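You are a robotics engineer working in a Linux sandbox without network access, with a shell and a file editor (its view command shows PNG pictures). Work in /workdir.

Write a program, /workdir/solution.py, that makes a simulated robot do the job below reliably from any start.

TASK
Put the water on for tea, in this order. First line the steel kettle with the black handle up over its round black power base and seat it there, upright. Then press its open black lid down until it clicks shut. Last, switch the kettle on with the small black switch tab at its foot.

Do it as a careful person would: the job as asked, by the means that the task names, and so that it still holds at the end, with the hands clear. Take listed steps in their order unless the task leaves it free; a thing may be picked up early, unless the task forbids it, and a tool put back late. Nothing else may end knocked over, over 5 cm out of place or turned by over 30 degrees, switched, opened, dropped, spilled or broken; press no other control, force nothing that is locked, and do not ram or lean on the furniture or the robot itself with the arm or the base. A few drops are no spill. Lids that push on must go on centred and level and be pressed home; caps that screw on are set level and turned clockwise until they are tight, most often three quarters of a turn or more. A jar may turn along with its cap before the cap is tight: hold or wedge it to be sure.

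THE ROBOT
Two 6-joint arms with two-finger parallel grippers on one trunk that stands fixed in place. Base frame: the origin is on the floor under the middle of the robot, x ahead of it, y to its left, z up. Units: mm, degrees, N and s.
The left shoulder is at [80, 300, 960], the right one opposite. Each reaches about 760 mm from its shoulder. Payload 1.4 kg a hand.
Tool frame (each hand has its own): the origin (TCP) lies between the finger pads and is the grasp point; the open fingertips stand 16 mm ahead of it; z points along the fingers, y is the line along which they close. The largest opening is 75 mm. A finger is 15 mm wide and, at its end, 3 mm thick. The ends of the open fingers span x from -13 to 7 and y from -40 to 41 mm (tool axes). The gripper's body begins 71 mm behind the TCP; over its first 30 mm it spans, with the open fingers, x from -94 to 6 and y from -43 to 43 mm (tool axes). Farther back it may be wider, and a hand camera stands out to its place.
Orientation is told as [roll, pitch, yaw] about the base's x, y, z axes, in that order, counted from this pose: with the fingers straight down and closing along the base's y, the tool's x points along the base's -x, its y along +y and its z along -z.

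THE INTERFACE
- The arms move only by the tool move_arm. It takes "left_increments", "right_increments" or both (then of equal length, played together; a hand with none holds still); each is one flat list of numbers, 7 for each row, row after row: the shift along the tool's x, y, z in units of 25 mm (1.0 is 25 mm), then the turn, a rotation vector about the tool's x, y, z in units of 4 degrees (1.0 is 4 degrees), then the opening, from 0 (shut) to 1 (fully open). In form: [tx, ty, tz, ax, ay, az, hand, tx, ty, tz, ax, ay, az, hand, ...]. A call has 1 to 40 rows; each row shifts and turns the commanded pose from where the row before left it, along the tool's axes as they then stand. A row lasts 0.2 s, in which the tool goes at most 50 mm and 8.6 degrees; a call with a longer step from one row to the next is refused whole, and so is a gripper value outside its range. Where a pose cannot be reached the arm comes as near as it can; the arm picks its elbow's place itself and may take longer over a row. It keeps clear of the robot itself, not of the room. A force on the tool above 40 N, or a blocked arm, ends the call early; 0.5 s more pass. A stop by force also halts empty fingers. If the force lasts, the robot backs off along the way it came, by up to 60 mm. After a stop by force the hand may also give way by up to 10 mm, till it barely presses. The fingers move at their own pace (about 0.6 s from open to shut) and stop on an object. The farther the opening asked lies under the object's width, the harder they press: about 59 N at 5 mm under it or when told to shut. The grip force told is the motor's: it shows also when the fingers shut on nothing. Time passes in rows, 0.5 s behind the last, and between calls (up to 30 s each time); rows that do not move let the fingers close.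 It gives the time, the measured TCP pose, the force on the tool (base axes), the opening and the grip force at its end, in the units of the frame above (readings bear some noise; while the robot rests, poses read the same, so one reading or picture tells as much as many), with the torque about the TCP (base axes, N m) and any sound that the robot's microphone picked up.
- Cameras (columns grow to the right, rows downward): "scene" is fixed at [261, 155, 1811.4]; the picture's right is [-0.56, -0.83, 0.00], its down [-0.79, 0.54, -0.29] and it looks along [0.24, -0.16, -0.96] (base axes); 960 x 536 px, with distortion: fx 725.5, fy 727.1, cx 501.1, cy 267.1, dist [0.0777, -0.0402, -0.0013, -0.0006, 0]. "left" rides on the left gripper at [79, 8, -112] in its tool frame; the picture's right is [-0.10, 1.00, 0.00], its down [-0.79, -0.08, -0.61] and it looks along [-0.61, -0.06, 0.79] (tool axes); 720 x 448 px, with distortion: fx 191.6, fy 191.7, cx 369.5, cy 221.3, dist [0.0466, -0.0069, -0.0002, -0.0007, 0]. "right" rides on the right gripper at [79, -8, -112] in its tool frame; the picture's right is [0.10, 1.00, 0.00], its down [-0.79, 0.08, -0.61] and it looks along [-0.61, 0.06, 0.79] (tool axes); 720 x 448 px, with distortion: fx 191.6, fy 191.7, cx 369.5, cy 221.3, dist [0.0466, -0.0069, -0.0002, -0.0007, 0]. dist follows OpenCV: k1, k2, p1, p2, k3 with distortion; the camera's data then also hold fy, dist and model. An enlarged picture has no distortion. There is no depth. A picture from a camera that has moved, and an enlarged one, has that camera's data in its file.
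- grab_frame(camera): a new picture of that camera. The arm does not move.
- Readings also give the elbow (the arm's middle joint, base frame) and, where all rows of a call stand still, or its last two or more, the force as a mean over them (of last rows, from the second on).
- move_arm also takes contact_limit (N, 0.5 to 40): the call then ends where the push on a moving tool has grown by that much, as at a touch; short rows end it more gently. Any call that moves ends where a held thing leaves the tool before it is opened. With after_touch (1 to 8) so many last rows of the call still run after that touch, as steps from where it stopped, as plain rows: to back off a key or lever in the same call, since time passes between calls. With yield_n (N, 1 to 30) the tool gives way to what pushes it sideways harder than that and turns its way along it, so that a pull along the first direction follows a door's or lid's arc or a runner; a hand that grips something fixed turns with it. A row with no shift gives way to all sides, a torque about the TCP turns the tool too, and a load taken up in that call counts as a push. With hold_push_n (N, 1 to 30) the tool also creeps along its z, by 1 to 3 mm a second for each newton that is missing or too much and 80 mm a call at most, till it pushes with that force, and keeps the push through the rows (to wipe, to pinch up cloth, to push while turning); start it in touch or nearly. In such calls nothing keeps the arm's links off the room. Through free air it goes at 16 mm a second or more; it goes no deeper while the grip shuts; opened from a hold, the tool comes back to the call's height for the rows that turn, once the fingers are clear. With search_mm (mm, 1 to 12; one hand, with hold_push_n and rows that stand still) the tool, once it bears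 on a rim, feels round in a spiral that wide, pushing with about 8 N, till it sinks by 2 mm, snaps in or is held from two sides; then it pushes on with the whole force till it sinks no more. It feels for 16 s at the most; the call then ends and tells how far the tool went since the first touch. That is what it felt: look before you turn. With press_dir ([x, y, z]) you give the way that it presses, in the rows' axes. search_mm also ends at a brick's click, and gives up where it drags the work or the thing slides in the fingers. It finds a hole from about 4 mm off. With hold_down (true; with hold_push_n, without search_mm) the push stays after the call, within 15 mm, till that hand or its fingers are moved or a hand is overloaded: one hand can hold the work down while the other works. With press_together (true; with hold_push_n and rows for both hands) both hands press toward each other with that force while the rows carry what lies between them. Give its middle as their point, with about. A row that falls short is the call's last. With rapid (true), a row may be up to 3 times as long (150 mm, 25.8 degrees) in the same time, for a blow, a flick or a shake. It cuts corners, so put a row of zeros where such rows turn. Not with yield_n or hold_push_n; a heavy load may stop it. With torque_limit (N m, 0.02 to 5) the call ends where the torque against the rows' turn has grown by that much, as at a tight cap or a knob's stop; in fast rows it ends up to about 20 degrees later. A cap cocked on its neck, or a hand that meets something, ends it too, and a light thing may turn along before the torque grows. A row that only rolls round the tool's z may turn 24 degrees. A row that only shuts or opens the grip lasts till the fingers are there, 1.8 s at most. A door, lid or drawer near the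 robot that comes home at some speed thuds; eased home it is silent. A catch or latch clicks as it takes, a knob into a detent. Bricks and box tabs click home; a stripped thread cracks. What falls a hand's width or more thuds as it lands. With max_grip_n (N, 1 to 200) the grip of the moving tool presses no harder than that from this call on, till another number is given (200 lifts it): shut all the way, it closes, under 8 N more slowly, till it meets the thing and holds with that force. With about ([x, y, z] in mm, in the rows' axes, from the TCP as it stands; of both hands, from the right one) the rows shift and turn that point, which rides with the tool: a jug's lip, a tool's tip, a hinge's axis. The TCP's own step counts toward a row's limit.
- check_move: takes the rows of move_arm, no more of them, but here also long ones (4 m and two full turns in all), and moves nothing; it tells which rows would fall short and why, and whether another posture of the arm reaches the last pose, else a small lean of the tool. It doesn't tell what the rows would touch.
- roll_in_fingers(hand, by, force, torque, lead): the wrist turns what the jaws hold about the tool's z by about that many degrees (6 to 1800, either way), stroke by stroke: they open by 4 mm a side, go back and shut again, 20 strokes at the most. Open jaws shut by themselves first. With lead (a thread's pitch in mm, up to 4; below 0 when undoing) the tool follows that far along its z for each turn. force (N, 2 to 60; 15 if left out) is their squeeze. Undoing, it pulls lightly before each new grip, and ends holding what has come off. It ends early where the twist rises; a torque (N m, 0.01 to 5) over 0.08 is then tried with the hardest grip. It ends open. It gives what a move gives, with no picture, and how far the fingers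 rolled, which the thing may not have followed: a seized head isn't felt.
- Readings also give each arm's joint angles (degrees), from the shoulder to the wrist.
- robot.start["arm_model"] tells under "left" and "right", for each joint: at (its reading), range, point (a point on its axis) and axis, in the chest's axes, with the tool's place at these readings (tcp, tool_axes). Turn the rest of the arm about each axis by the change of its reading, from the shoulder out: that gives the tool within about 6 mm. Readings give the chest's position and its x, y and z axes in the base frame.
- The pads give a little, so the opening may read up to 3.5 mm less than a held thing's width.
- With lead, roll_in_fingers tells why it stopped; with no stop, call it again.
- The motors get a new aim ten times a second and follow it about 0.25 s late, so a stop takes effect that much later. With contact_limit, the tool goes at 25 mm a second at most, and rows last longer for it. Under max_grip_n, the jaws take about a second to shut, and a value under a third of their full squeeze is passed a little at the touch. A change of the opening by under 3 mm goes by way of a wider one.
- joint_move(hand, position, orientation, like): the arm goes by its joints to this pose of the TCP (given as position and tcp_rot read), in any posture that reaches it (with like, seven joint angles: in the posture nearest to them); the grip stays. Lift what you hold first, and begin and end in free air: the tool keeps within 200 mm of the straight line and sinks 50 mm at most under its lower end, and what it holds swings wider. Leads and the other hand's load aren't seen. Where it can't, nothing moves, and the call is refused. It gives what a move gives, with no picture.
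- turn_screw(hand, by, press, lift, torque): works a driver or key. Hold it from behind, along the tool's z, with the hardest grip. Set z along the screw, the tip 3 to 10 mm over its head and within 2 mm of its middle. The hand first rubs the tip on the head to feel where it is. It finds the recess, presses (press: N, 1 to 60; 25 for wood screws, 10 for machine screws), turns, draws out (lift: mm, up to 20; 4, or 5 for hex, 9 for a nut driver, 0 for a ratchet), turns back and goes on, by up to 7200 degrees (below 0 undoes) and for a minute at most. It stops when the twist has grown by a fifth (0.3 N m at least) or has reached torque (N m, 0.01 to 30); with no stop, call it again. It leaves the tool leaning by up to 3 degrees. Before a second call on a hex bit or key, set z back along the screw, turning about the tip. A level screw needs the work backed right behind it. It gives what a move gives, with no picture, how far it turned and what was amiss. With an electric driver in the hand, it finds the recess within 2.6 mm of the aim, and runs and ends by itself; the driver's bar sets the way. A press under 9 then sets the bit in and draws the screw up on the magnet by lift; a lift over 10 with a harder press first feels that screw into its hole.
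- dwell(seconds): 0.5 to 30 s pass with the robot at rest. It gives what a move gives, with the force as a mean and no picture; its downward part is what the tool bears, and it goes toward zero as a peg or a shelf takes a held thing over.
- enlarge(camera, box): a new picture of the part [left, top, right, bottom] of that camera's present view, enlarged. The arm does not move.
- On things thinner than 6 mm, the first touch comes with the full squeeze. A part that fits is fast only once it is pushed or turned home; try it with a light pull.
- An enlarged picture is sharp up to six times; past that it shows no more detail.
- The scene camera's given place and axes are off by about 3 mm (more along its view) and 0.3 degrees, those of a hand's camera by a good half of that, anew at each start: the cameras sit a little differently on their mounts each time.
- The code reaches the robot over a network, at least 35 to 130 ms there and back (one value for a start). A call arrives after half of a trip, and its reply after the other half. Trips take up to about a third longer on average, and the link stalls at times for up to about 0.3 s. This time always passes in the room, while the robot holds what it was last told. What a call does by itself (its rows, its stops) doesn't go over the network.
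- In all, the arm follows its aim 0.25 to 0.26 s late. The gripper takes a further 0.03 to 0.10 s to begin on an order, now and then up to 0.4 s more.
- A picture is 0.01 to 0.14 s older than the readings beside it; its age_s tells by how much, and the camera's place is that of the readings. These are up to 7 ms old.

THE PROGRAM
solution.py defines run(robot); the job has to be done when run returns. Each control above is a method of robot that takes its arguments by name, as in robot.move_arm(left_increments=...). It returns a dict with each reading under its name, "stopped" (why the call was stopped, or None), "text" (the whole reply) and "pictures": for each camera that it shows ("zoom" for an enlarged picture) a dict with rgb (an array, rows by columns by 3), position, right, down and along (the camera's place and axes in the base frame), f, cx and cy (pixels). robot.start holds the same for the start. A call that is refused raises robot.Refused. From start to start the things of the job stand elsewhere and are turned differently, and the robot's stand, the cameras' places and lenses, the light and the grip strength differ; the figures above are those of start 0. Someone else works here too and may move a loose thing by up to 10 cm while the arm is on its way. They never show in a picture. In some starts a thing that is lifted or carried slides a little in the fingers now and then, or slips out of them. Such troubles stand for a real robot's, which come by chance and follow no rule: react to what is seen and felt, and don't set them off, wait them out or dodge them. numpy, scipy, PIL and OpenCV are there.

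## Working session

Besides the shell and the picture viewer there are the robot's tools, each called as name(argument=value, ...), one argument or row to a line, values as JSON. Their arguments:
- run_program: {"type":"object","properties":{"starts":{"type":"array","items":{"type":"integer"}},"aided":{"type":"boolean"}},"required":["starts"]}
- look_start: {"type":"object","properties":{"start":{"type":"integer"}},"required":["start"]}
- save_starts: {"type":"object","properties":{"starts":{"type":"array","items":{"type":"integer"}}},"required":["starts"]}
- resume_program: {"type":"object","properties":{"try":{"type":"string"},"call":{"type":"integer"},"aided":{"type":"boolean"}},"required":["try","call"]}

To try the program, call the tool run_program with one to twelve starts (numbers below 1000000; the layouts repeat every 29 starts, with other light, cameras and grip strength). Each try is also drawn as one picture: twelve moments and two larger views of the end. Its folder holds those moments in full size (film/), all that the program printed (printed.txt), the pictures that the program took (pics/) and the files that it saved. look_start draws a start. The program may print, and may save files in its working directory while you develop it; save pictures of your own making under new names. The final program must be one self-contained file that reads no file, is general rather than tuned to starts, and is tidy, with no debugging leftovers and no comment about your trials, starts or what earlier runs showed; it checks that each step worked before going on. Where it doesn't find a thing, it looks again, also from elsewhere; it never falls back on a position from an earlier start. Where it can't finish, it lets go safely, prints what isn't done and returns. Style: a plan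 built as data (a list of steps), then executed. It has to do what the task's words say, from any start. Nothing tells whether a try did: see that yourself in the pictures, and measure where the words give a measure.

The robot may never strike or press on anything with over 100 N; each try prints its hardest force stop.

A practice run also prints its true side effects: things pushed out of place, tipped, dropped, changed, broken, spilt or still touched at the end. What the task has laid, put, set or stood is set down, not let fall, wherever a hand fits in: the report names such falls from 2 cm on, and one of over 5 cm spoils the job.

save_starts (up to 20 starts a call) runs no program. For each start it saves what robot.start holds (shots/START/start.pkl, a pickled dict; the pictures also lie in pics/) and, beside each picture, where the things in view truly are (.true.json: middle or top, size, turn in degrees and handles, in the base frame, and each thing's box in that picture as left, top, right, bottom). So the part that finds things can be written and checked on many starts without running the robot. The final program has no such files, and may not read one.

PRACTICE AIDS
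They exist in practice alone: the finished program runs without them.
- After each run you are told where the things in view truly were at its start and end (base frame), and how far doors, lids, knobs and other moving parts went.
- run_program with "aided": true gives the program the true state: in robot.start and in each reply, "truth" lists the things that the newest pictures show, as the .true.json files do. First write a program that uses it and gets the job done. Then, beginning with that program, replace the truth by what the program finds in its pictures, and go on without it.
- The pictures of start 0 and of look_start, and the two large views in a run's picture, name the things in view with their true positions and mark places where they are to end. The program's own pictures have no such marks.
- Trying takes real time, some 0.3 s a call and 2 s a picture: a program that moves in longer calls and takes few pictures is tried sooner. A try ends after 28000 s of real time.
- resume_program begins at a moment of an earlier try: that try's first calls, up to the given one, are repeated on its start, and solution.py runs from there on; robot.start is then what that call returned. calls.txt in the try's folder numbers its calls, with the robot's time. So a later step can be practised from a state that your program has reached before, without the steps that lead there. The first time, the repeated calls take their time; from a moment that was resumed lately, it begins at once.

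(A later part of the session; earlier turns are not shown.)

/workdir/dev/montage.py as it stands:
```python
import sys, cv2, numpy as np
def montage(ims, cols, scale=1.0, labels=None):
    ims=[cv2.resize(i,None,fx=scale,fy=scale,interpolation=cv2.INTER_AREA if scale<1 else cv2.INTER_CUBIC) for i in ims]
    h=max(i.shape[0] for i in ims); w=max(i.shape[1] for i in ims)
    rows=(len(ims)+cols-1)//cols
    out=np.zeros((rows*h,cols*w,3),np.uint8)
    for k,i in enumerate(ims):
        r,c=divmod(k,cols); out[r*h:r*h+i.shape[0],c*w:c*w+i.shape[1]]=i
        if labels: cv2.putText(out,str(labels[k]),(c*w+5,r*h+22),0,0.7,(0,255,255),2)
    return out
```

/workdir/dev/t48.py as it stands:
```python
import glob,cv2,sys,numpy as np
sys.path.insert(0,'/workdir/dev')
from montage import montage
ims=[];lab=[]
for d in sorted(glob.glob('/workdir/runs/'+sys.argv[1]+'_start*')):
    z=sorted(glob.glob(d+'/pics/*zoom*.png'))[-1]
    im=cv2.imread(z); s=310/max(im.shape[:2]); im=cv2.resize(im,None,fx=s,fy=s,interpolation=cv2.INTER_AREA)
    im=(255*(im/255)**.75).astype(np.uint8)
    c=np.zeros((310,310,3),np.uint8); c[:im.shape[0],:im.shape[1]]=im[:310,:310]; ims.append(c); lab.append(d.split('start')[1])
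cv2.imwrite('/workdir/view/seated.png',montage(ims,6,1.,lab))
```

View /workdir/view/seated_both.png

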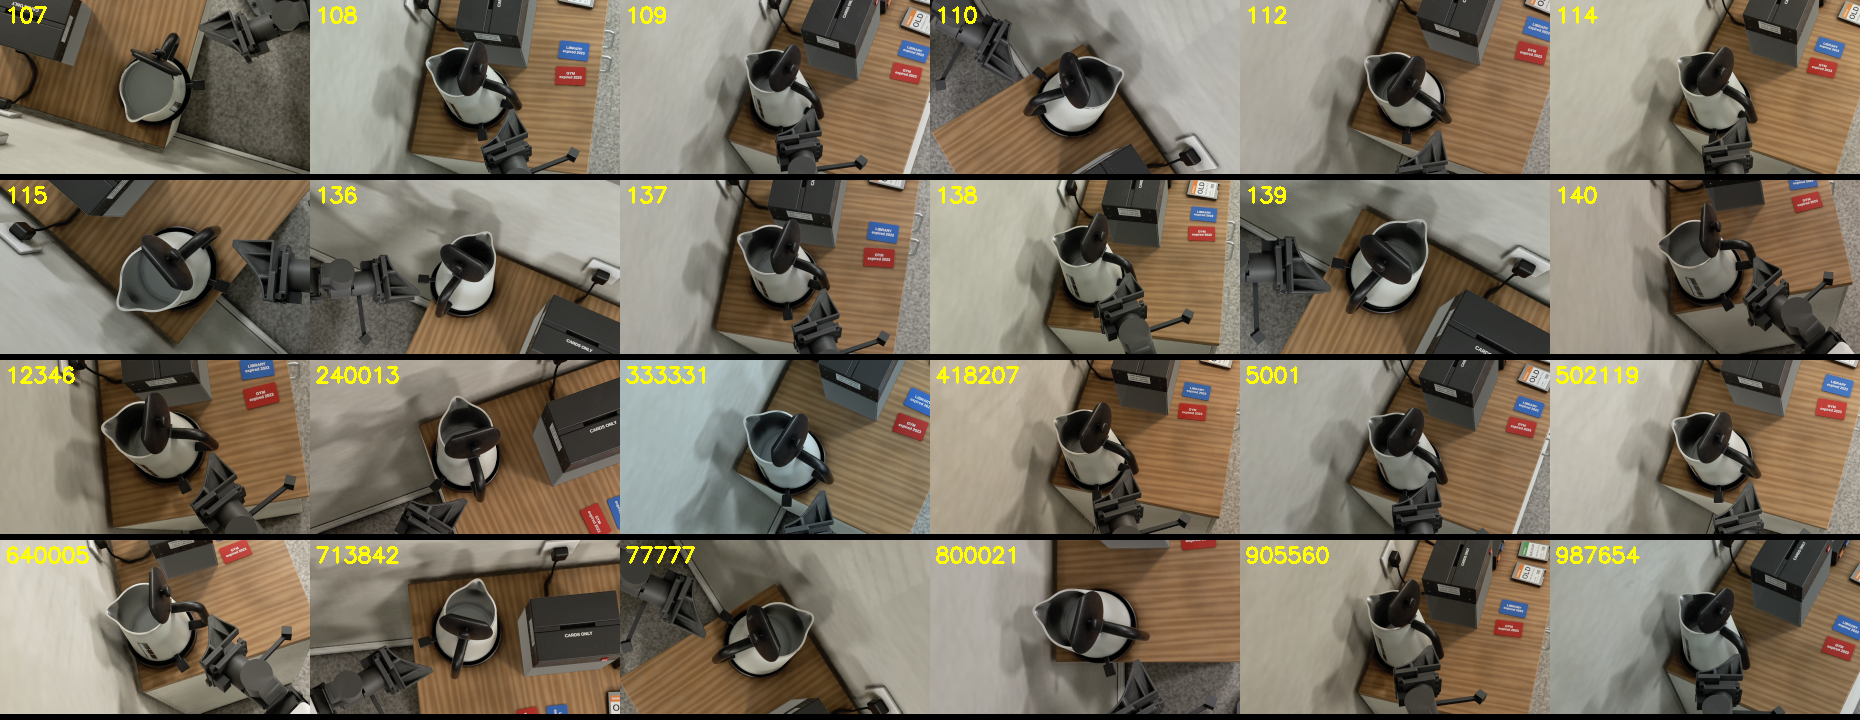

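run_program(
  starts=[211,215,217,186,188,240,247,258,208,209,213,214],
)

```text
start 211: the program ran to its end; ended at 94 s after 117 calls; force stops 0; side effects: none; picture: runs/081_start211/film.png
truly, at the start (base frame, mm): kettle middle [555.0, -76.0, 858.0], turned -135.0 degrees; kettle base top [723.0, 160.0, 777.0], turned 48.0 degrees; kettle lid middle [540.0, -92.0, 1016.0], turned to 81.8 degrees (shut 0.0, open 82.0); kettle switch middle [469.0, -25.0, 782.0], turned to 0.0 degrees (shut 0.0, open 14.0); gym card middle [672.0, -206.0, 761.0], turned -130.0 degrees; library card middle [725.0, -259.0, 761.0], turned -135.0 degrees; kettle base middle [723.0, 160.0, 771.0], turned 138.0 degrees; old drive middle [799.0, -318.0, 765.0], turned -50.0 degrees; card shredder power button middle [822.0, -182.0, 930.0], slid to -0.0 (shut 0.0, open 2.0)
truly, at the end (base frame, mm): kettle middle [696.0, 140.0, 874.0], turned -146.0 degrees; kettle lid middle [719.0, 156.0, 975.0], turned to -0.0 degrees (shut 0.0, open 82.0); kettle switch middle [623.0, 207.0, 789.0], turned to 14.0 degrees (shut 0.0, open 14.0); kettle base middle [723.0, 160.0, 771.0], turned 138.0 degrees; gym card middle [672.0, -206.0, 761.0], turned -130.0 degrees; library card middle [725.0, -259.0, 761.0], turned -135.0 degrees; card shredder middle [834.0, -85.0, 860.0], turned -45.0 degrees
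truly, parts that move: kettle lid turns from 0 (shut) to 82 (open) degrees: 81.8 at the start, -0 to 82 on the way, -0 at the end; kettle switch turns from 0 (shut) to 14 (open) degrees: 0 at the start, 0 to 14 on the way, 14 at the end; card shredder power button slides from 0 (shut) to 2 (open) mm: -0 at the start, -0 to -0 on the way, -0 at the end; drive dock erase button slides from 0 (shut) to 2 (open) mm: -0 at the start, -0 to -0 on the way, -0 at the end
The kettle is on its base, shut and switched on.

start 215: the program ran to its end; ended at 91 s after 113 calls; force stops 0; side effects: none; picture: runs/081_start215/film.png
truly, at the start (base frame, mm): kettle middle [507.0, 47.0, 858.0], turned -147.0 degrees; kettle base top [726.0, 223.0, 777.0], turned 121.0 degrees; kettle lid middle [489.0, 34.0, 1016.0], turned to 81.8 degrees (shut 0.0, open 82.0); kettle switch middle [434.0, 114.0, 782.0], turned to 0.0 degrees (shut 0.0, open 14.0); gym card middle [669.0, -132.0, 761.0], turned -130.0 degrees; kettle base middle [726.0, 223.0, 771.0], turned -149.0 degrees; library card middle [722.0, -185.0, 761.0], turned -135.0 degrees; old drive middle [799.0, -247.0, 765.0], turned -50.0 degrees
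truly, at the end (base frame, mm): kettle middle [702.0, 202.0, 874.0], turned -141.0 degrees; kettle lid middle [724.0, 219.0, 975.0], turned to -0.0 degrees (shut 0.0, open 82.0); kettle switch middle [623.0, 261.0, 789.0], turned to 14.0 degrees (shut 0.0, open 14.0); kettle base middle [726.0, 223.0, 771.0], turned -149.0 degrees; card shredder middle [834.0, -14.0, 860.0], turned -45.0 degrees
truly, parts that move: kettle lid turns from 0 (shut) to 82 (open) degrees: 81.8 at the start, -0 to 81.8 on the way, -0 at the end; kettle switch turns from 0 (shut) to 14 (open) degrees: 0 at the start, 0 to 14 on the way, 14 at the end; card shredder power button slides from 0 (shut) to 2 (open) mm: -0 at the start, -0 to -0 on the way, -0 at the end
The kettle is on its base, shut and switched on.

start 217: the program ran to its end; ended at 213 s after 219 calls; force stops 0; side effects: none; picture: runs/081_start217/film.png
truly, at the start (base frame, mm): kettle middle [509.0, -101.0, 858.0], turned -135.0 degrees; kettle base top [672.0, 139.0, 777.0], turned -5.0 degrees; kettle lid middle [494.0, -116.0, 1016.0], turned to 81.8 degrees (shut 0.0, open 82.0); kettle switch middle [424.0, -49.0, 782.0], turned to 0.0 degrees (shut 0.0, open 14.0); gym card middle [626.0, -231.0, 761.0], turned -130.0 degrees; library card middle [680.0, -284.0, 761.0], turned -135.0 degrees; kettle base middle [672.0, 139.0, 771.0], turned 85.0 degrees; old drive middle [764.0, -354.0, 765.0], turned -50.0 degrees; card shredder power button middle [787.0, -217.0, 930.0], slid to -0.0 (shut 0.0, open 2.0); card shredder middle [799.0, -120.0, 860.0], turned -45.0 degrees
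truly, at the end (base frame, mm): kettle middle [644.0, 119.0, 874.0], turned -150.0 degrees; kettle lid middle [668.0, 132.0, 975.0], turned to -0.0 degrees (shut 0.0, open 82.0); kettle switch middle [575.0, 189.0, 789.0], turned to 14.0 degrees (shut 0.0, open 14.0); kettle base middle [672.0, 139.0, 771.0], turned 85.0 degrees; gym card middle [626.0, -231.0, 761.0], turned -130.0 degrees; library card middle [680.0, -284.0, 761.0], turned -135.0 degrees; old drive middle [764.0, -354.0, 765.0], turned -50.0 degrees
truly, parts that move: kettle lid turns from 0 (shut) to 82 (open) degrees: 81.8 at the start, -0 to 82 on the way, -0 at the end; kettle switch turns from 0 (shut) to 14 (open) degrees: 0 at the start, 0 to 14 on the way, 14 at the end; card shredder power button slides from 0 (shut) to 2 (open) mm: -0 at the start, -0 to -0 on the way, -0 at the end
While trying to seat the kettle on its base: the kettle has slid in the fingers.
The kettle is on its base, shut and switched on.

start 186: the program ran to its end; ended at 98 s after 115 calls; force stops 0; side effects: none; picture: runs/081_start186/film.png
truly, at the start (base frame, mm): kettle middle [507.0, 47.0, 858.0], turned -147.0 degrees; kettle base top [726.0, 223.0, 777.0], turned 121.0 degrees; kettle lid middle [489.0, 34.0, 1016.0], turned to 81.8 degrees (shut 0.0, open 82.0); kettle switch middle [434.0, 114.0, 782.0], turned to 0.0 degrees (shut 0.0, open 14.0); gym card middle [669.0, -132.0, 761.0], turned -130.0 degrees; kettle base middle [726.0, 223.0, 771.0], turned -149.0 degrees; library card middle [722.0, -185.0, 761.0], turned -135.0 degrees; old drive middle [799.0, -247.0, 765.0], turned -50.0 degrees
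truly, at the end (base frame, mm): kettle middle [702.0, 203.0, 874.0], turned -141.0 degrees; kettle lid middle [724.0, 220.0, 975.0], turned to -0.0 degrees (shut 0.0, open 82.0); kettle switch middle [624.0, 263.0, 789.0], turned to 14.0 degrees (shut 0.0, open 14.0); kettle base middle [726.0, 223.0, 771.0], turned -149.0 degrees; card shredder middle [834.0, -14.0, 860.0], turned -45.0 degrees
truly, parts that move: kettle lid turns from 0 (shut) to 82 (open) degrees: 81.8 at the start, -0 to 81.9 on the way, -0 at the end; kettle switch turns from 0 (shut) to 14 (open) degrees: 0 at the start, 0 to 14 on the way, 14 at the end; card shredder power button slides from 0 (shut) to 2 (open) mm: -0 at the start, -0 to -0 on the way, -0 at the end
The kettle is on its base, shut and switched on.

start 188: the program ran to its end; ended at 259 s after 314 calls; force stops 0; side effects: none; picture: runs/081_start188/film.png
truly, at the start (base frame, mm): kettle middle [509.0, -101.0, 858.0], turned -135.0 degrees; kettle base top [672.0, 139.0, 777.0], turned -5.0 degrees; kettle lid middle [494.0, -116.0, 1016.0], turned to 81.8 degrees (shut 0.0, open 82.0); kettle switch middle [424.0, -49.0, 782.0], turned to 0.0 degrees (shut 0.0, open 14.0); gym card middle [626.0, -231.0, 761.0], turned -130.0 degrees; library card middle [680.0, -284.0, 761.0], turned -135.0 degrees; kettle base middle [672.0, 139.0, 771.0], turned 85.0 degrees; old drive middle [764.0, -354.0, 765.0], turned -50.0 degrees; card shredder power button middle [787.0, -217.0, 930.0], slid to -0.0 (shut 0.0, open 2.0); card shredder middle [799.0, -120.0, 860.0], turned -45.0 degrees
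truly, at the end (base frame, mm): kettle middle [645.0, 123.0, 874.0], turned -148.0 degrees; kettle lid middle [669.0, 137.0, 975.0], turned to -0.0 degrees (shut 0.0, open 82.0); kettle switch middle [575.0, 192.0, 789.0], turned to 14.0 degrees (shut 0.0, open 14.0); kettle base middle [672.0, 139.0, 771.0], turned 85.0 degrees; gym card middle [626.0, -231.0, 761.0], turned -130.0 degrees; library card middle [680.0, -284.0, 761.0], turned -135.0 degrees; old drive middle [764.0, -354.0, 765.0], turned -50.0 degrees
truly, parts that move: kettle lid turns from 0 (shut) to 82 (open) degrees: 81.8 at the start, -0 to 82 on the way, -0 at the end; kettle switch turns from 0 (shut) to 14 (open) degrees: 0 at the start, 0 to 14 on the way, 14 at the end; card shredder power button slides from 0 (shut) to 2 (open) mm: -0 at the start, -0 to -0 on the way, -0 at the end; drive dock erase button slides from 0 (shut) to 2 (open) mm: -0 at the start, -0 to -0 on the way, -0 at the end
While trying to seat the kettle on its base: the kettle has slid in the fingers.
While trying to seat the kettle on its base: the kettle has slid in the fingers.
The kettle is on its base, shut and switched on.

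start 240: the program ran to its end; ended at 105 s after 122 calls; force stops 0; side effects: none; picture: runs/081_start240/film.png
truly, at the start (base frame, mm): kettle middle [555.0, -76.0, 858.0], turned -135.0 degrees; kettle base top [723.0, 160.0, 777.0], turned 48.0 degrees; kettle lid middle [540.0, -92.0, 1016.0], turned to 81.8 degrees (shut 0.0, open 82.0); kettle switch middle [469.0, -25.0, 782.0], turned to 0.0 degrees (shut 0.0, open 14.0); gym card middle [672.0, -206.0, 761.0], turned -130.0 degrees; library card middle [725.0, -259.0, 761.0], turned -135.0 degrees; kettle base middle [723.0, 160.0, 771.0], turned 138.0 degrees; old drive middle [799.0, -318.0, 765.0], turned -50.0 degrees; card shredder power button middle [822.0, -182.0, 930.0], slid to -0.0 (shut 0.0, open 2.0)
truly, at the end (base frame, mm): kettle middle [697.0, 138.0, 874.0], turned -147.0 degrees; kettle lid middle [721.0, 153.0, 975.0], turned to -0.0 degrees (shut 0.0, open 82.0); kettle switch middle [625.0, 205.0, 789.0], turned to 14.0 degrees (shut 0.0, open 14.0); kettle base middle [723.0, 160.0, 771.0], turned 138.0 degrees; gym card middle [672.0, -206.0, 761.0], turned -130.0 degrees; library card middle [725.0, -259.0, 761.0], turned -135.0 degrees; card shredder middle [834.0, -85.0, 860.0], turned -45.0 degrees
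truly, parts that move: kettle lid turns from 0 (shut) to 82 (open) degrees: 81.8 at the start, -0 to 82 on the way, -0 at the end; kettle switch turns from 0 (shut) to 14 (open) degrees: 0 at the start, 0 to 14 on the way, 14 at the end; card shredder power button slides from 0 (shut) to 2 (open) mm: -0 at the start, -0 to -0 on the way, -0 at the end; drive dock erase button slides from 0 (shut) to 2 (open) mm: -0 at the start, -0 to -0 on the way, -0 at the end
The kettle is on its base, shut and switched on.

start 247: the program ran to its end; ended at 218 s after 273 calls; force stops 0; side effects: none; picture: runs/081_start247/film.png
truly, at the start (base frame, mm): kettle middle [517.0, 24.0, 858.0], turned 131.0 degrees; kettle base top [683.0, 240.0, 777.0], turned -122.0 degrees; kettle lid middle [502.0, 40.0, 1016.0], turned to 81.8 degrees (shut 0.0, open 82.0); kettle switch middle [574.0, 105.0, 782.0], turned to 0.0 degrees (shut 0.0, open 14.0); kettle base middle [683.0, 240.0, 771.0], turned -32.0 degrees; gym card middle [677.0, -65.0, 761.0], turned -130.0 degrees; library card middle [730.0, -118.0, 761.0], turned -135.0 degrees; old drive middle [799.0, -247.0, 765.0], turned -50.0 degrees
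truly, at the end (base frame, mm): kettle middle [661.0, 222.0, 874.0], turned -140.0 degrees; kettle base top [683.0, 240.0, 777.0], turned -122.0 degrees; kettle lid middle [683.0, 240.0, 975.0], turned to -0.0 degrees (shut 0.0, open 82.0); kettle switch middle [581.0, 280.0, 789.0], turned to 14.0 degrees (shut 0.0, open 14.0); kettle base middle [683.0, 240.0, 771.0], turned -32.0 degrees
truly, parts that move: kettle lid turns from 0 (shut) to 82 (open) degrees: 81.8 at the start, -0 to 82 on the way, -0 at the end; kettle switch turns from 0 (shut) to 14 (open) degrees: 0 at the start, 0 to 14 on the way, 14 at the end; card shredder power button slides from 0 (shut) to 2 (open) mm: -0 at the start, -0 to -0 on the way, -0 at the end
While trying to seat the kettle on its base: the kettle has slid in the fingers.
The kettle is on its base, shut and switched on.

start 258: the program ran to its end; ended at 135 s after 140 calls; force stops 0; side effects: none; picture: runs/081_start258/film.png
truly, at the start (base frame, mm): kettle middle [596.0, -109.0, 858.0], turned 133.0 degrees; kettle base top [735.0, 88.0, 777.0], turned -67.0 degrees; kettle lid middle [581.0, -93.0, 1016.0], turned to 81.8 degrees (shut 0.0, open 82.0); kettle switch middle [651.0, -26.0, 782.0], turned to 0.0 degrees (shut 0.0, open 14.0); gym card middle [709.0, -242.0, 761.0], turned -130.0 degrees; library card middle [762.0, -295.0, 761.0], turned -135.0 degrees; kettle base middle [735.0, 88.0, 771.0], turned 23.0 degrees
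truly, at the end (base frame, mm): kettle middle [708.0, 71.0, 874.0], turned -152.0 degrees; kettle base top [735.0, 88.0, 777.0], turned -67.0 degrees; kettle lid middle [733.0, 84.0, 975.0], turned to -0.0 degrees (shut 0.0, open 82.0); kettle switch middle [643.0, 144.0, 789.0], turned to 14.0 degrees (shut 0.0, open 14.0); kettle base middle [735.0, 88.0, 771.0], turned 23.0 degrees; gym card middle [709.0, -242.0, 761.0], turned -130.0 degrees
truly, parts that move: kettle lid turns from 0 (shut) to 82 (open) degrees: 81.8 at the start, -0 to 82 on the way, -0 at the end; kettle switch turns from 0 (shut) to 14 (open) degrees: 0 at the start, 0 to 14 on the way, 14 at the end; card shredder power button slides from 0 (shut) to 2 (open) mm: -0 at the start, -0 to -0 on the way, -0 at the end
The kettle is on its base, shut and switched on.

start 208: the program ran to its end; ended at 100 s after 117 calls; force stops 0; side effects: none; picture: runs/081_start208/film.png
truly, at the start (base frame, mm): kettle middle [587.0, 16.0, 858.0], turned -138.0 degrees; kettle base top [720.0, 215.0, 777.0], turned -139.0 degrees; kettle lid middle [571.0, 1.0, 1016.0], turned to 81.8 degrees (shut 0.0, open 82.0); kettle switch middle [504.0, 72.0, 782.0], turned to 0.0 degrees (shut 0.0, open 14.0); kettle base middle [720.0, 215.0, 771.0], turned -49.0 degrees; gym card middle [701.0, -112.0, 761.0], turned -130.0 degrees; library card middle [754.0, -165.0, 761.0], turned -135.0 degrees
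truly, at the end (base frame, mm): kettle middle [696.0, 195.0, 874.0], turned -142.0 degrees; kettle lid middle [718.0, 212.0, 975.0], turned to -0.0 degrees (shut 0.0, open 82.0); kettle switch middle [618.0, 256.0, 789.0], turned to 14.0 degrees (shut 0.0, open 14.0); kettle base middle [720.0, 215.0, 771.0], turned -49.0 degrees
truly, parts that move: kettle lid turns from 0 (shut) to 82 (open) degrees: 81.8 at the start, -0 to 81.9 on the way, -0 at the end; kettle switch turns from 0 (shut) to 14 (open) degrees: 0 at the start, 0 to 14 on the way, 14 at the end; card shredder power button slides from 0 (shut) to 2 (open) mm: -0 at the start, -0 to -0 on the way, -0 at the end
The kettle is on its base, shut and switched on.

start 209: the program ran to its end; ended at 182 s after 199 calls; force stops 0; side effects: none; picture: runs/081_start209/film.png
truly, at the start (base frame, mm): kettle middle [509.0, -57.0, 858.0], turned -135.0 degrees; kettle base top [727.0, 113.0, 777.0], turned -133.0 degrees; kettle lid middle [494.0, -73.0, 1016.0], turned to 81.8 degrees (shut 0.0, open 82.0); kettle switch middle [424.0, -6.0, 782.0], turned to 0.0 degrees (shut 0.0, open 14.0); gym card middle [626.0, -187.0, 761.0], turned -130.0 degrees; library card middle [680.0, -240.0, 761.0], turned -135.0 degrees; old drive middle [764.0, -354.0, 765.0], turned -50.0 degrees; kettle base middle [727.0, 113.0, 771.0], turned -43.0 degrees; card shredder power button middle [787.0, -217.0, 930.0], slid to -0.0 (shut 0.0, open 2.0); card shredder middle [799.0, -120.0, 860.0], turned -45.0 degrees
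truly, at the end (base frame, mm): kettle middle [698.0, 96.0, 874.0], turned -150.0 degrees; kettle lid middle [723.0, 110.0, 975.0], turned to -0.0 degrees (shut 0.0, open 82.0); kettle switch middle [630.0, 167.0, 789.0], turned to 14.0 degrees (shut 0.0, open 14.0); kettle base middle [727.0, 113.0, 771.0], turned -43.0 degrees; gym card middle [626.0, -187.0, 761.0], turned -130.0 degrees; library card middle [680.0, -240.0, 761.0], turned -135.0 degrees; card shredder middle [799.0, -120.0, 860.0], turned -45.0 degrees; old drive middle [764.0, -354.0, 765.0], turned -50.0 degrees
truly, parts that move: kettle lid turns from 0 (shut) to 82 (open) degrees: 81.8 at the start, -0 to 82 on the way, -0 at the end; kettle switch turns from 0 (shut) to 14 (open) degrees: 0 at the start, 0 to 14 on the way, 14 at the end; card shredder power button slides from 0 (shut) to 2 (open) mm: -0 at the start, -0 to -0 on the way, -0 at the end
While trying to seat the kettle on its base: the kettle has slid in the fingers.
The kettle is on its base, shut and switched on.

start 213: the program ran to its end; ended at 254 s after 243 calls; force stops 0; side effects: none; picture: runs/081_start213/film.png
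truly, at the start (base frame, mm): kettle middle [541.0, -17.0, 858.0], turned 178.0 degrees; kettle base top [747.0, 161.0, 777.0], turned 68.0 degrees; kettle lid middle [519.0, -16.0, 1016.0], turned to 81.8 degrees (shut 0.0, open 82.0); kettle switch middle [520.0, 81.0, 782.0], turned to 0.0 degrees (shut 0.0, open 14.0); gym card middle [682.0, -132.0, 761.0], turned -130.0 degrees; library card middle [735.0, -185.0, 761.0], turned -135.0 degrees; kettle base middle [747.0, 161.0, 771.0], turned 158.0 degrees; card shredder power button middle [822.0, -182.0, 930.0], slid to -0.0 (shut 0.0, open 2.0)
truly, at the end (base frame, mm): kettle middle [722.0, 142.0, 874.0], turned -146.0 degrees; kettle lid middle [746.0, 157.0, 975.0], turned to -0.0 degrees (shut 0.0, open 82.0); kettle switch middle [649.0, 207.0, 789.0], turned to 14.0 degrees (shut 0.0, open 14.0); kettle base middle [747.0, 161.0, 771.0], turned 158.0 degrees; card shredder middle [834.0, -85.0, 860.0], turned -45.0 degrees
truly, parts that move: kettle lid turns from 0 (shut) to 82 (open) degrees: 81.8 at the start, -0 to 82 on the way, -0 at the end; kettle switch turns from 0 (shut) to 14 (open) degrees: 0 at the start, 0 to 14 on the way, 14 at the end; card shredder power button slides from 0 (shut) to 2 (open) mm: -0 at the start, -0 to -0 on the way, -0 at the end
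While trying to seat the kettle on its base: the kettle has slid in the fingers.
The kettle is on its base, shut and switched on.

start 214: the program ran to its end; ended at 178 s after 197 calls; force stops 0; side effects: none; picture: runs/081_start214/film.png
truly, at the start (base frame, mm): kettle middle [493.0, -84.0, 858.0], turned -135.0 degrees; kettle base top [629.0, 137.0, 777.0], turned -86.0 degrees; kettle lid middle [478.0, -100.0, 1016.0], turned to 81.8 degrees (shut 0.0, open 82.0); kettle switch middle [407.0, -33.0, 782.0], turned to 0.0 degrees (shut 0.0, open 14.0); gym card middle [610.0, -214.0, 761.0], turned -130.0 degrees; library card middle [663.0, -267.0, 761.0], turned -135.0 degrees; kettle base middle [629.0, 137.0, 771.0], turned 4.0 degrees; old drive middle [728.0, -318.0, 765.0], turned -50.0 degrees; card shredder power button middle [752.0, -182.0, 930.0], slid to -0.0 (shut 0.0, open 2.0); card shredder middle [764.0, -85.0, 860.0], turned -45.0 degrees; backup drive middle [799.0, -389.0, 765.0], turned -45.0 degrees; drive dock erase button middle [822.0, -260.0, 785.0], slid to -0.0 (shut 0.0, open 2.0)
truly, at the end (base frame, mm): kettle middle [605.0, 119.0, 874.0], turned -150.0 degrees; kettle lid middle [630.0, 133.0, 975.0], turned to -0.0 degrees (shut 0.0, open 82.0); kettle switch middle [537.0, 190.0, 789.0], turned to 14.0 degrees (shut 0.0, open 14.0); kettle base middle [629.0, 137.0, 771.0], turned 4.0 degrees; gym card middle [610.0, -214.0, 761.0], turned -130.0 degrees; library card middle [663.0, -267.0, 761.0], turned -135.0 degrees; old drive middle [728.0, -318.0, 765.0], turned -50.0 degrees; card shredder middle [764.0, -85.0, 860.0], turned -45.0 degrees
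truly, parts that move: kettle lid turns from 0 (shut) to 82 (open) degrees: 81.8 at the start, -0 to 82 on the way, -0 at the end; kettle switch turns from 0 (shut) to 14 (open) degrees: 0 at the start, 0 to 14 on the way, 14 at the end; card shredder power button slides from 0 (shut) to 2 (open) mm: -0 at the start, -0 to -0 on the way, -0 at the end; drive dock erase button slides from 0 (shut) to 2 (open) mm: -0 at the start, -0 to -0 on the way, -0 at the end
While trying to seat the kettle on its base: the kettle has slid in the fingers.
The kettle is on its base, shut and switched on.
```

```bash
cd /workdir && python3 dev/t48.py 081 && python3 -c "
import cv2,numpy as np
a=cv2.imread('view/seated.png')
cv2.imwrite('view/seated81.png',np.vstack([a[:180],a[310:490]]))
for name,ss in (('a',(188,209,213)),('b',(214,217,247))):
    rows=[]
    for s in ss:
        f=cv2.imread(f'runs/081_start{s}/film.png')[:600].copy()
        cv2.putText(f,str(s),(60,30),0,1,(0,255,255),2)
        rows.append(f)
    cv2.imwrite(f'view/slips_{name}.png',np.vstack(rows))
"
```

```text
(no output)
```

View /workdir/view/seated81.png

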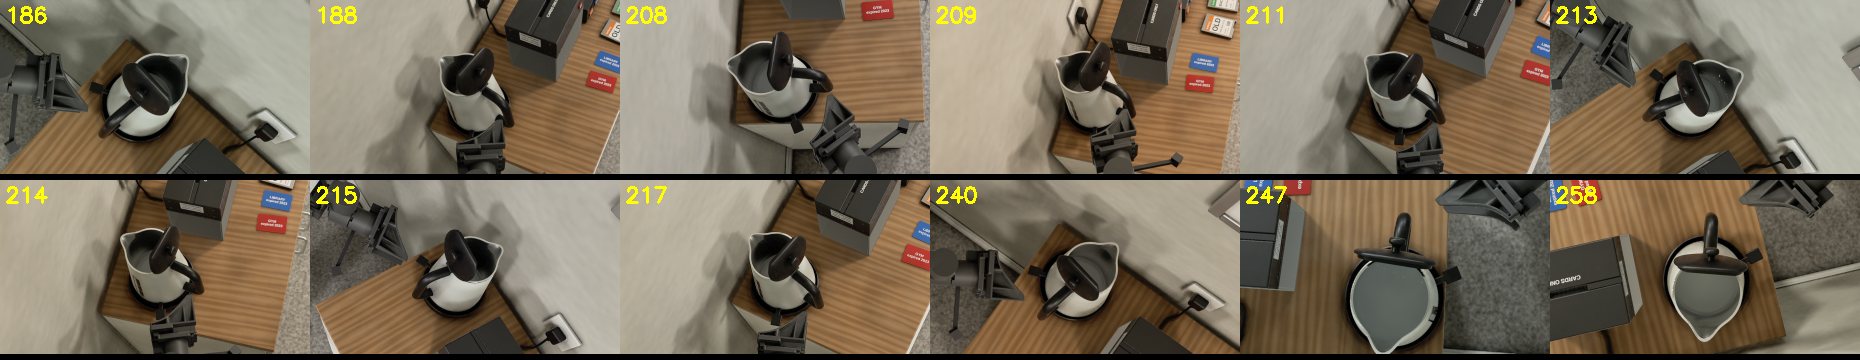

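View /workdir/view/slips_a.png

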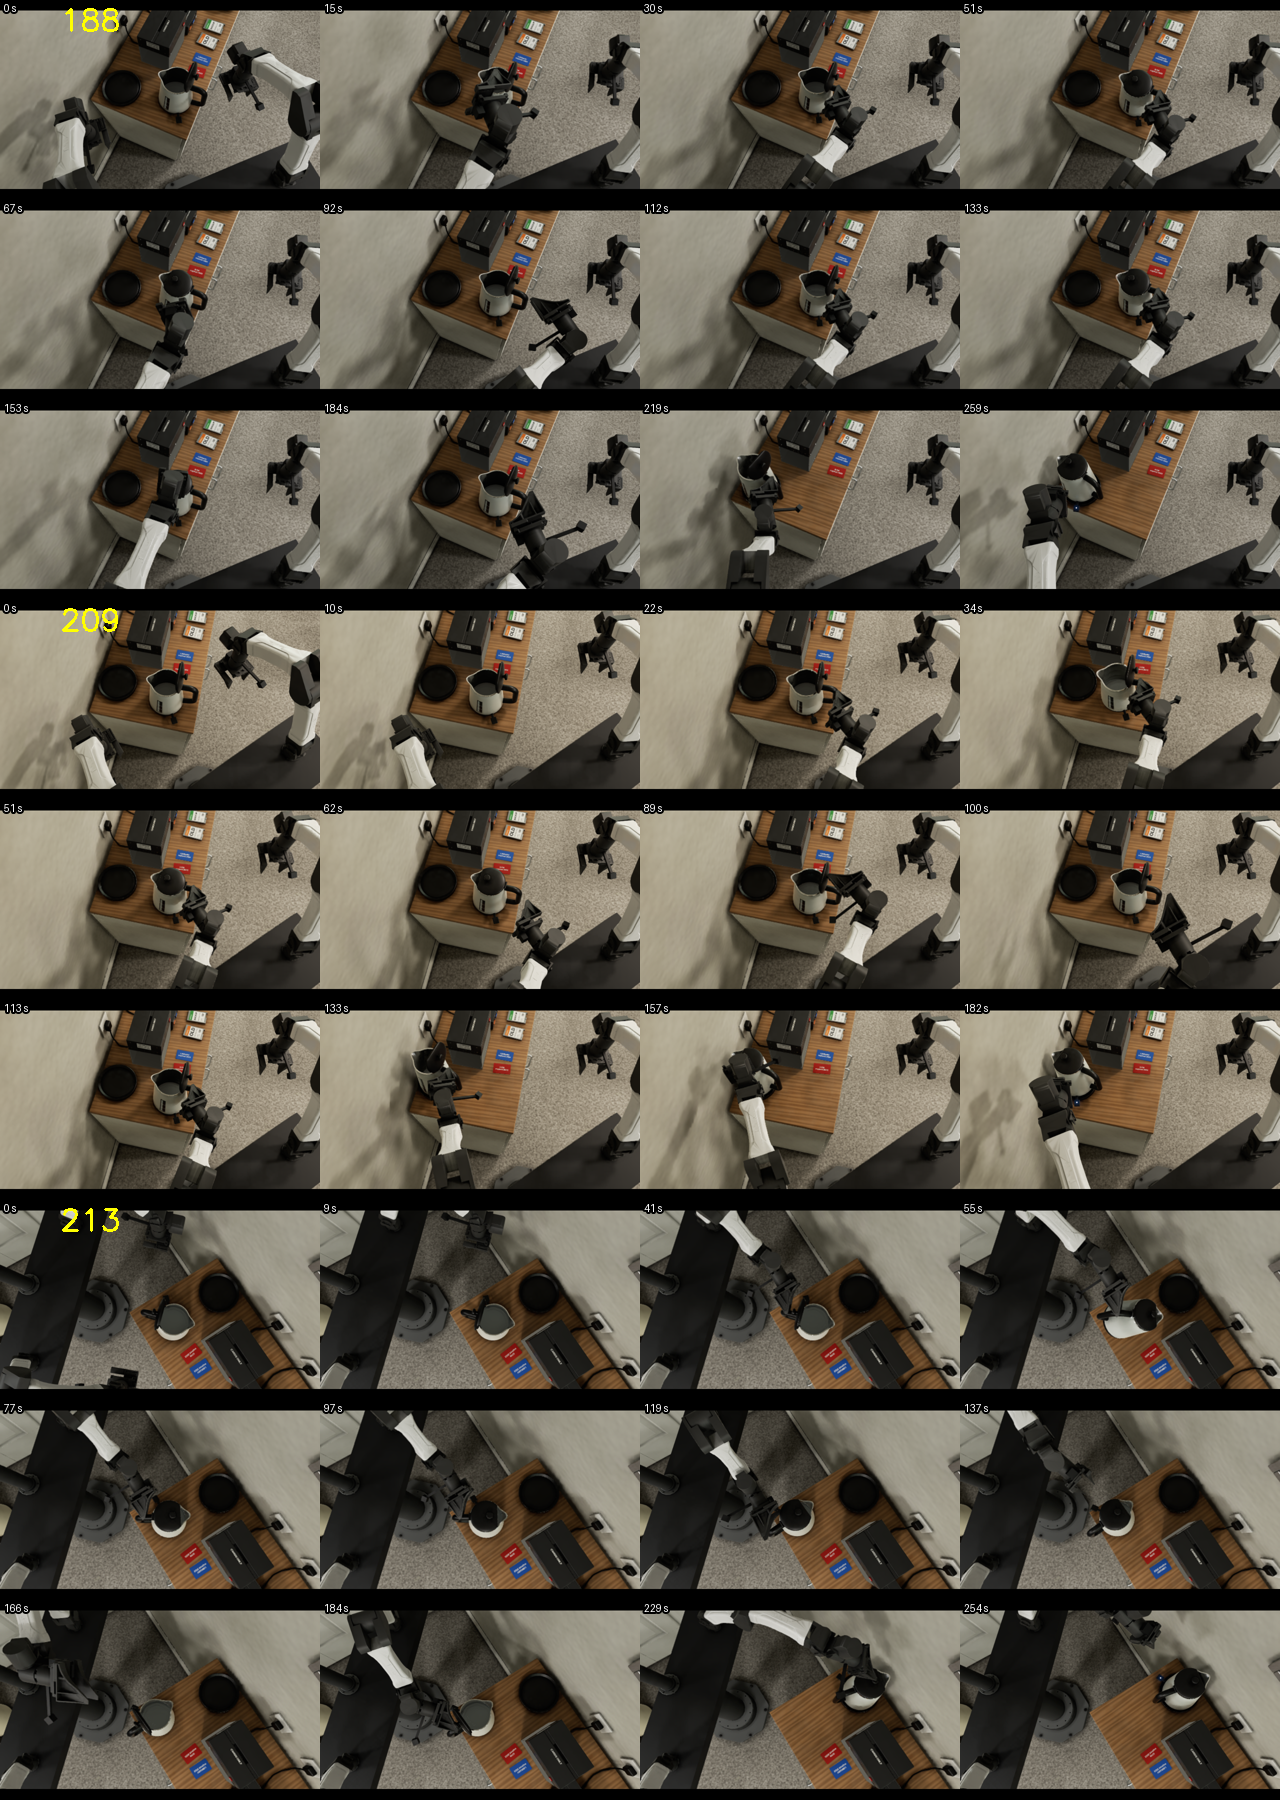

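View /workdir/view/slips_b.png

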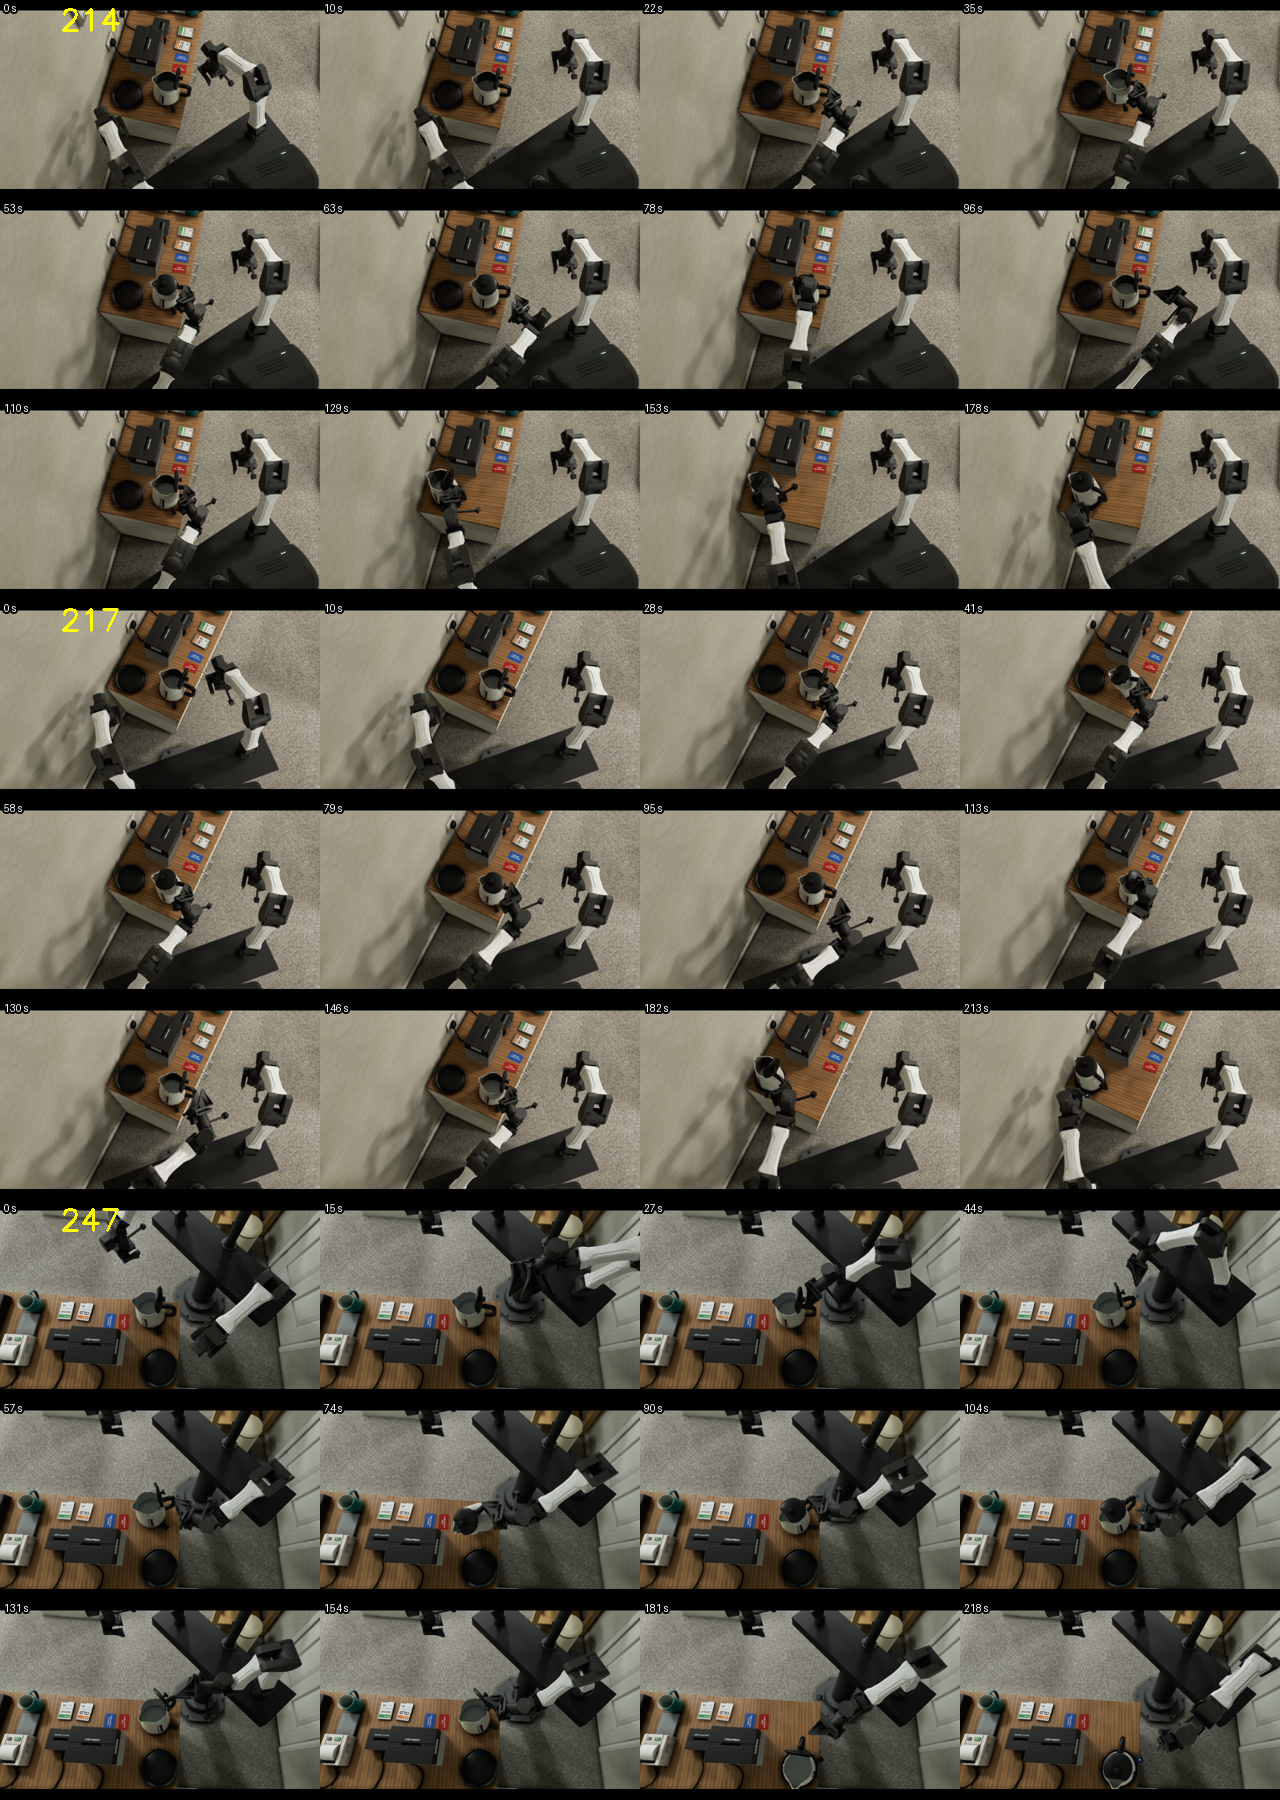

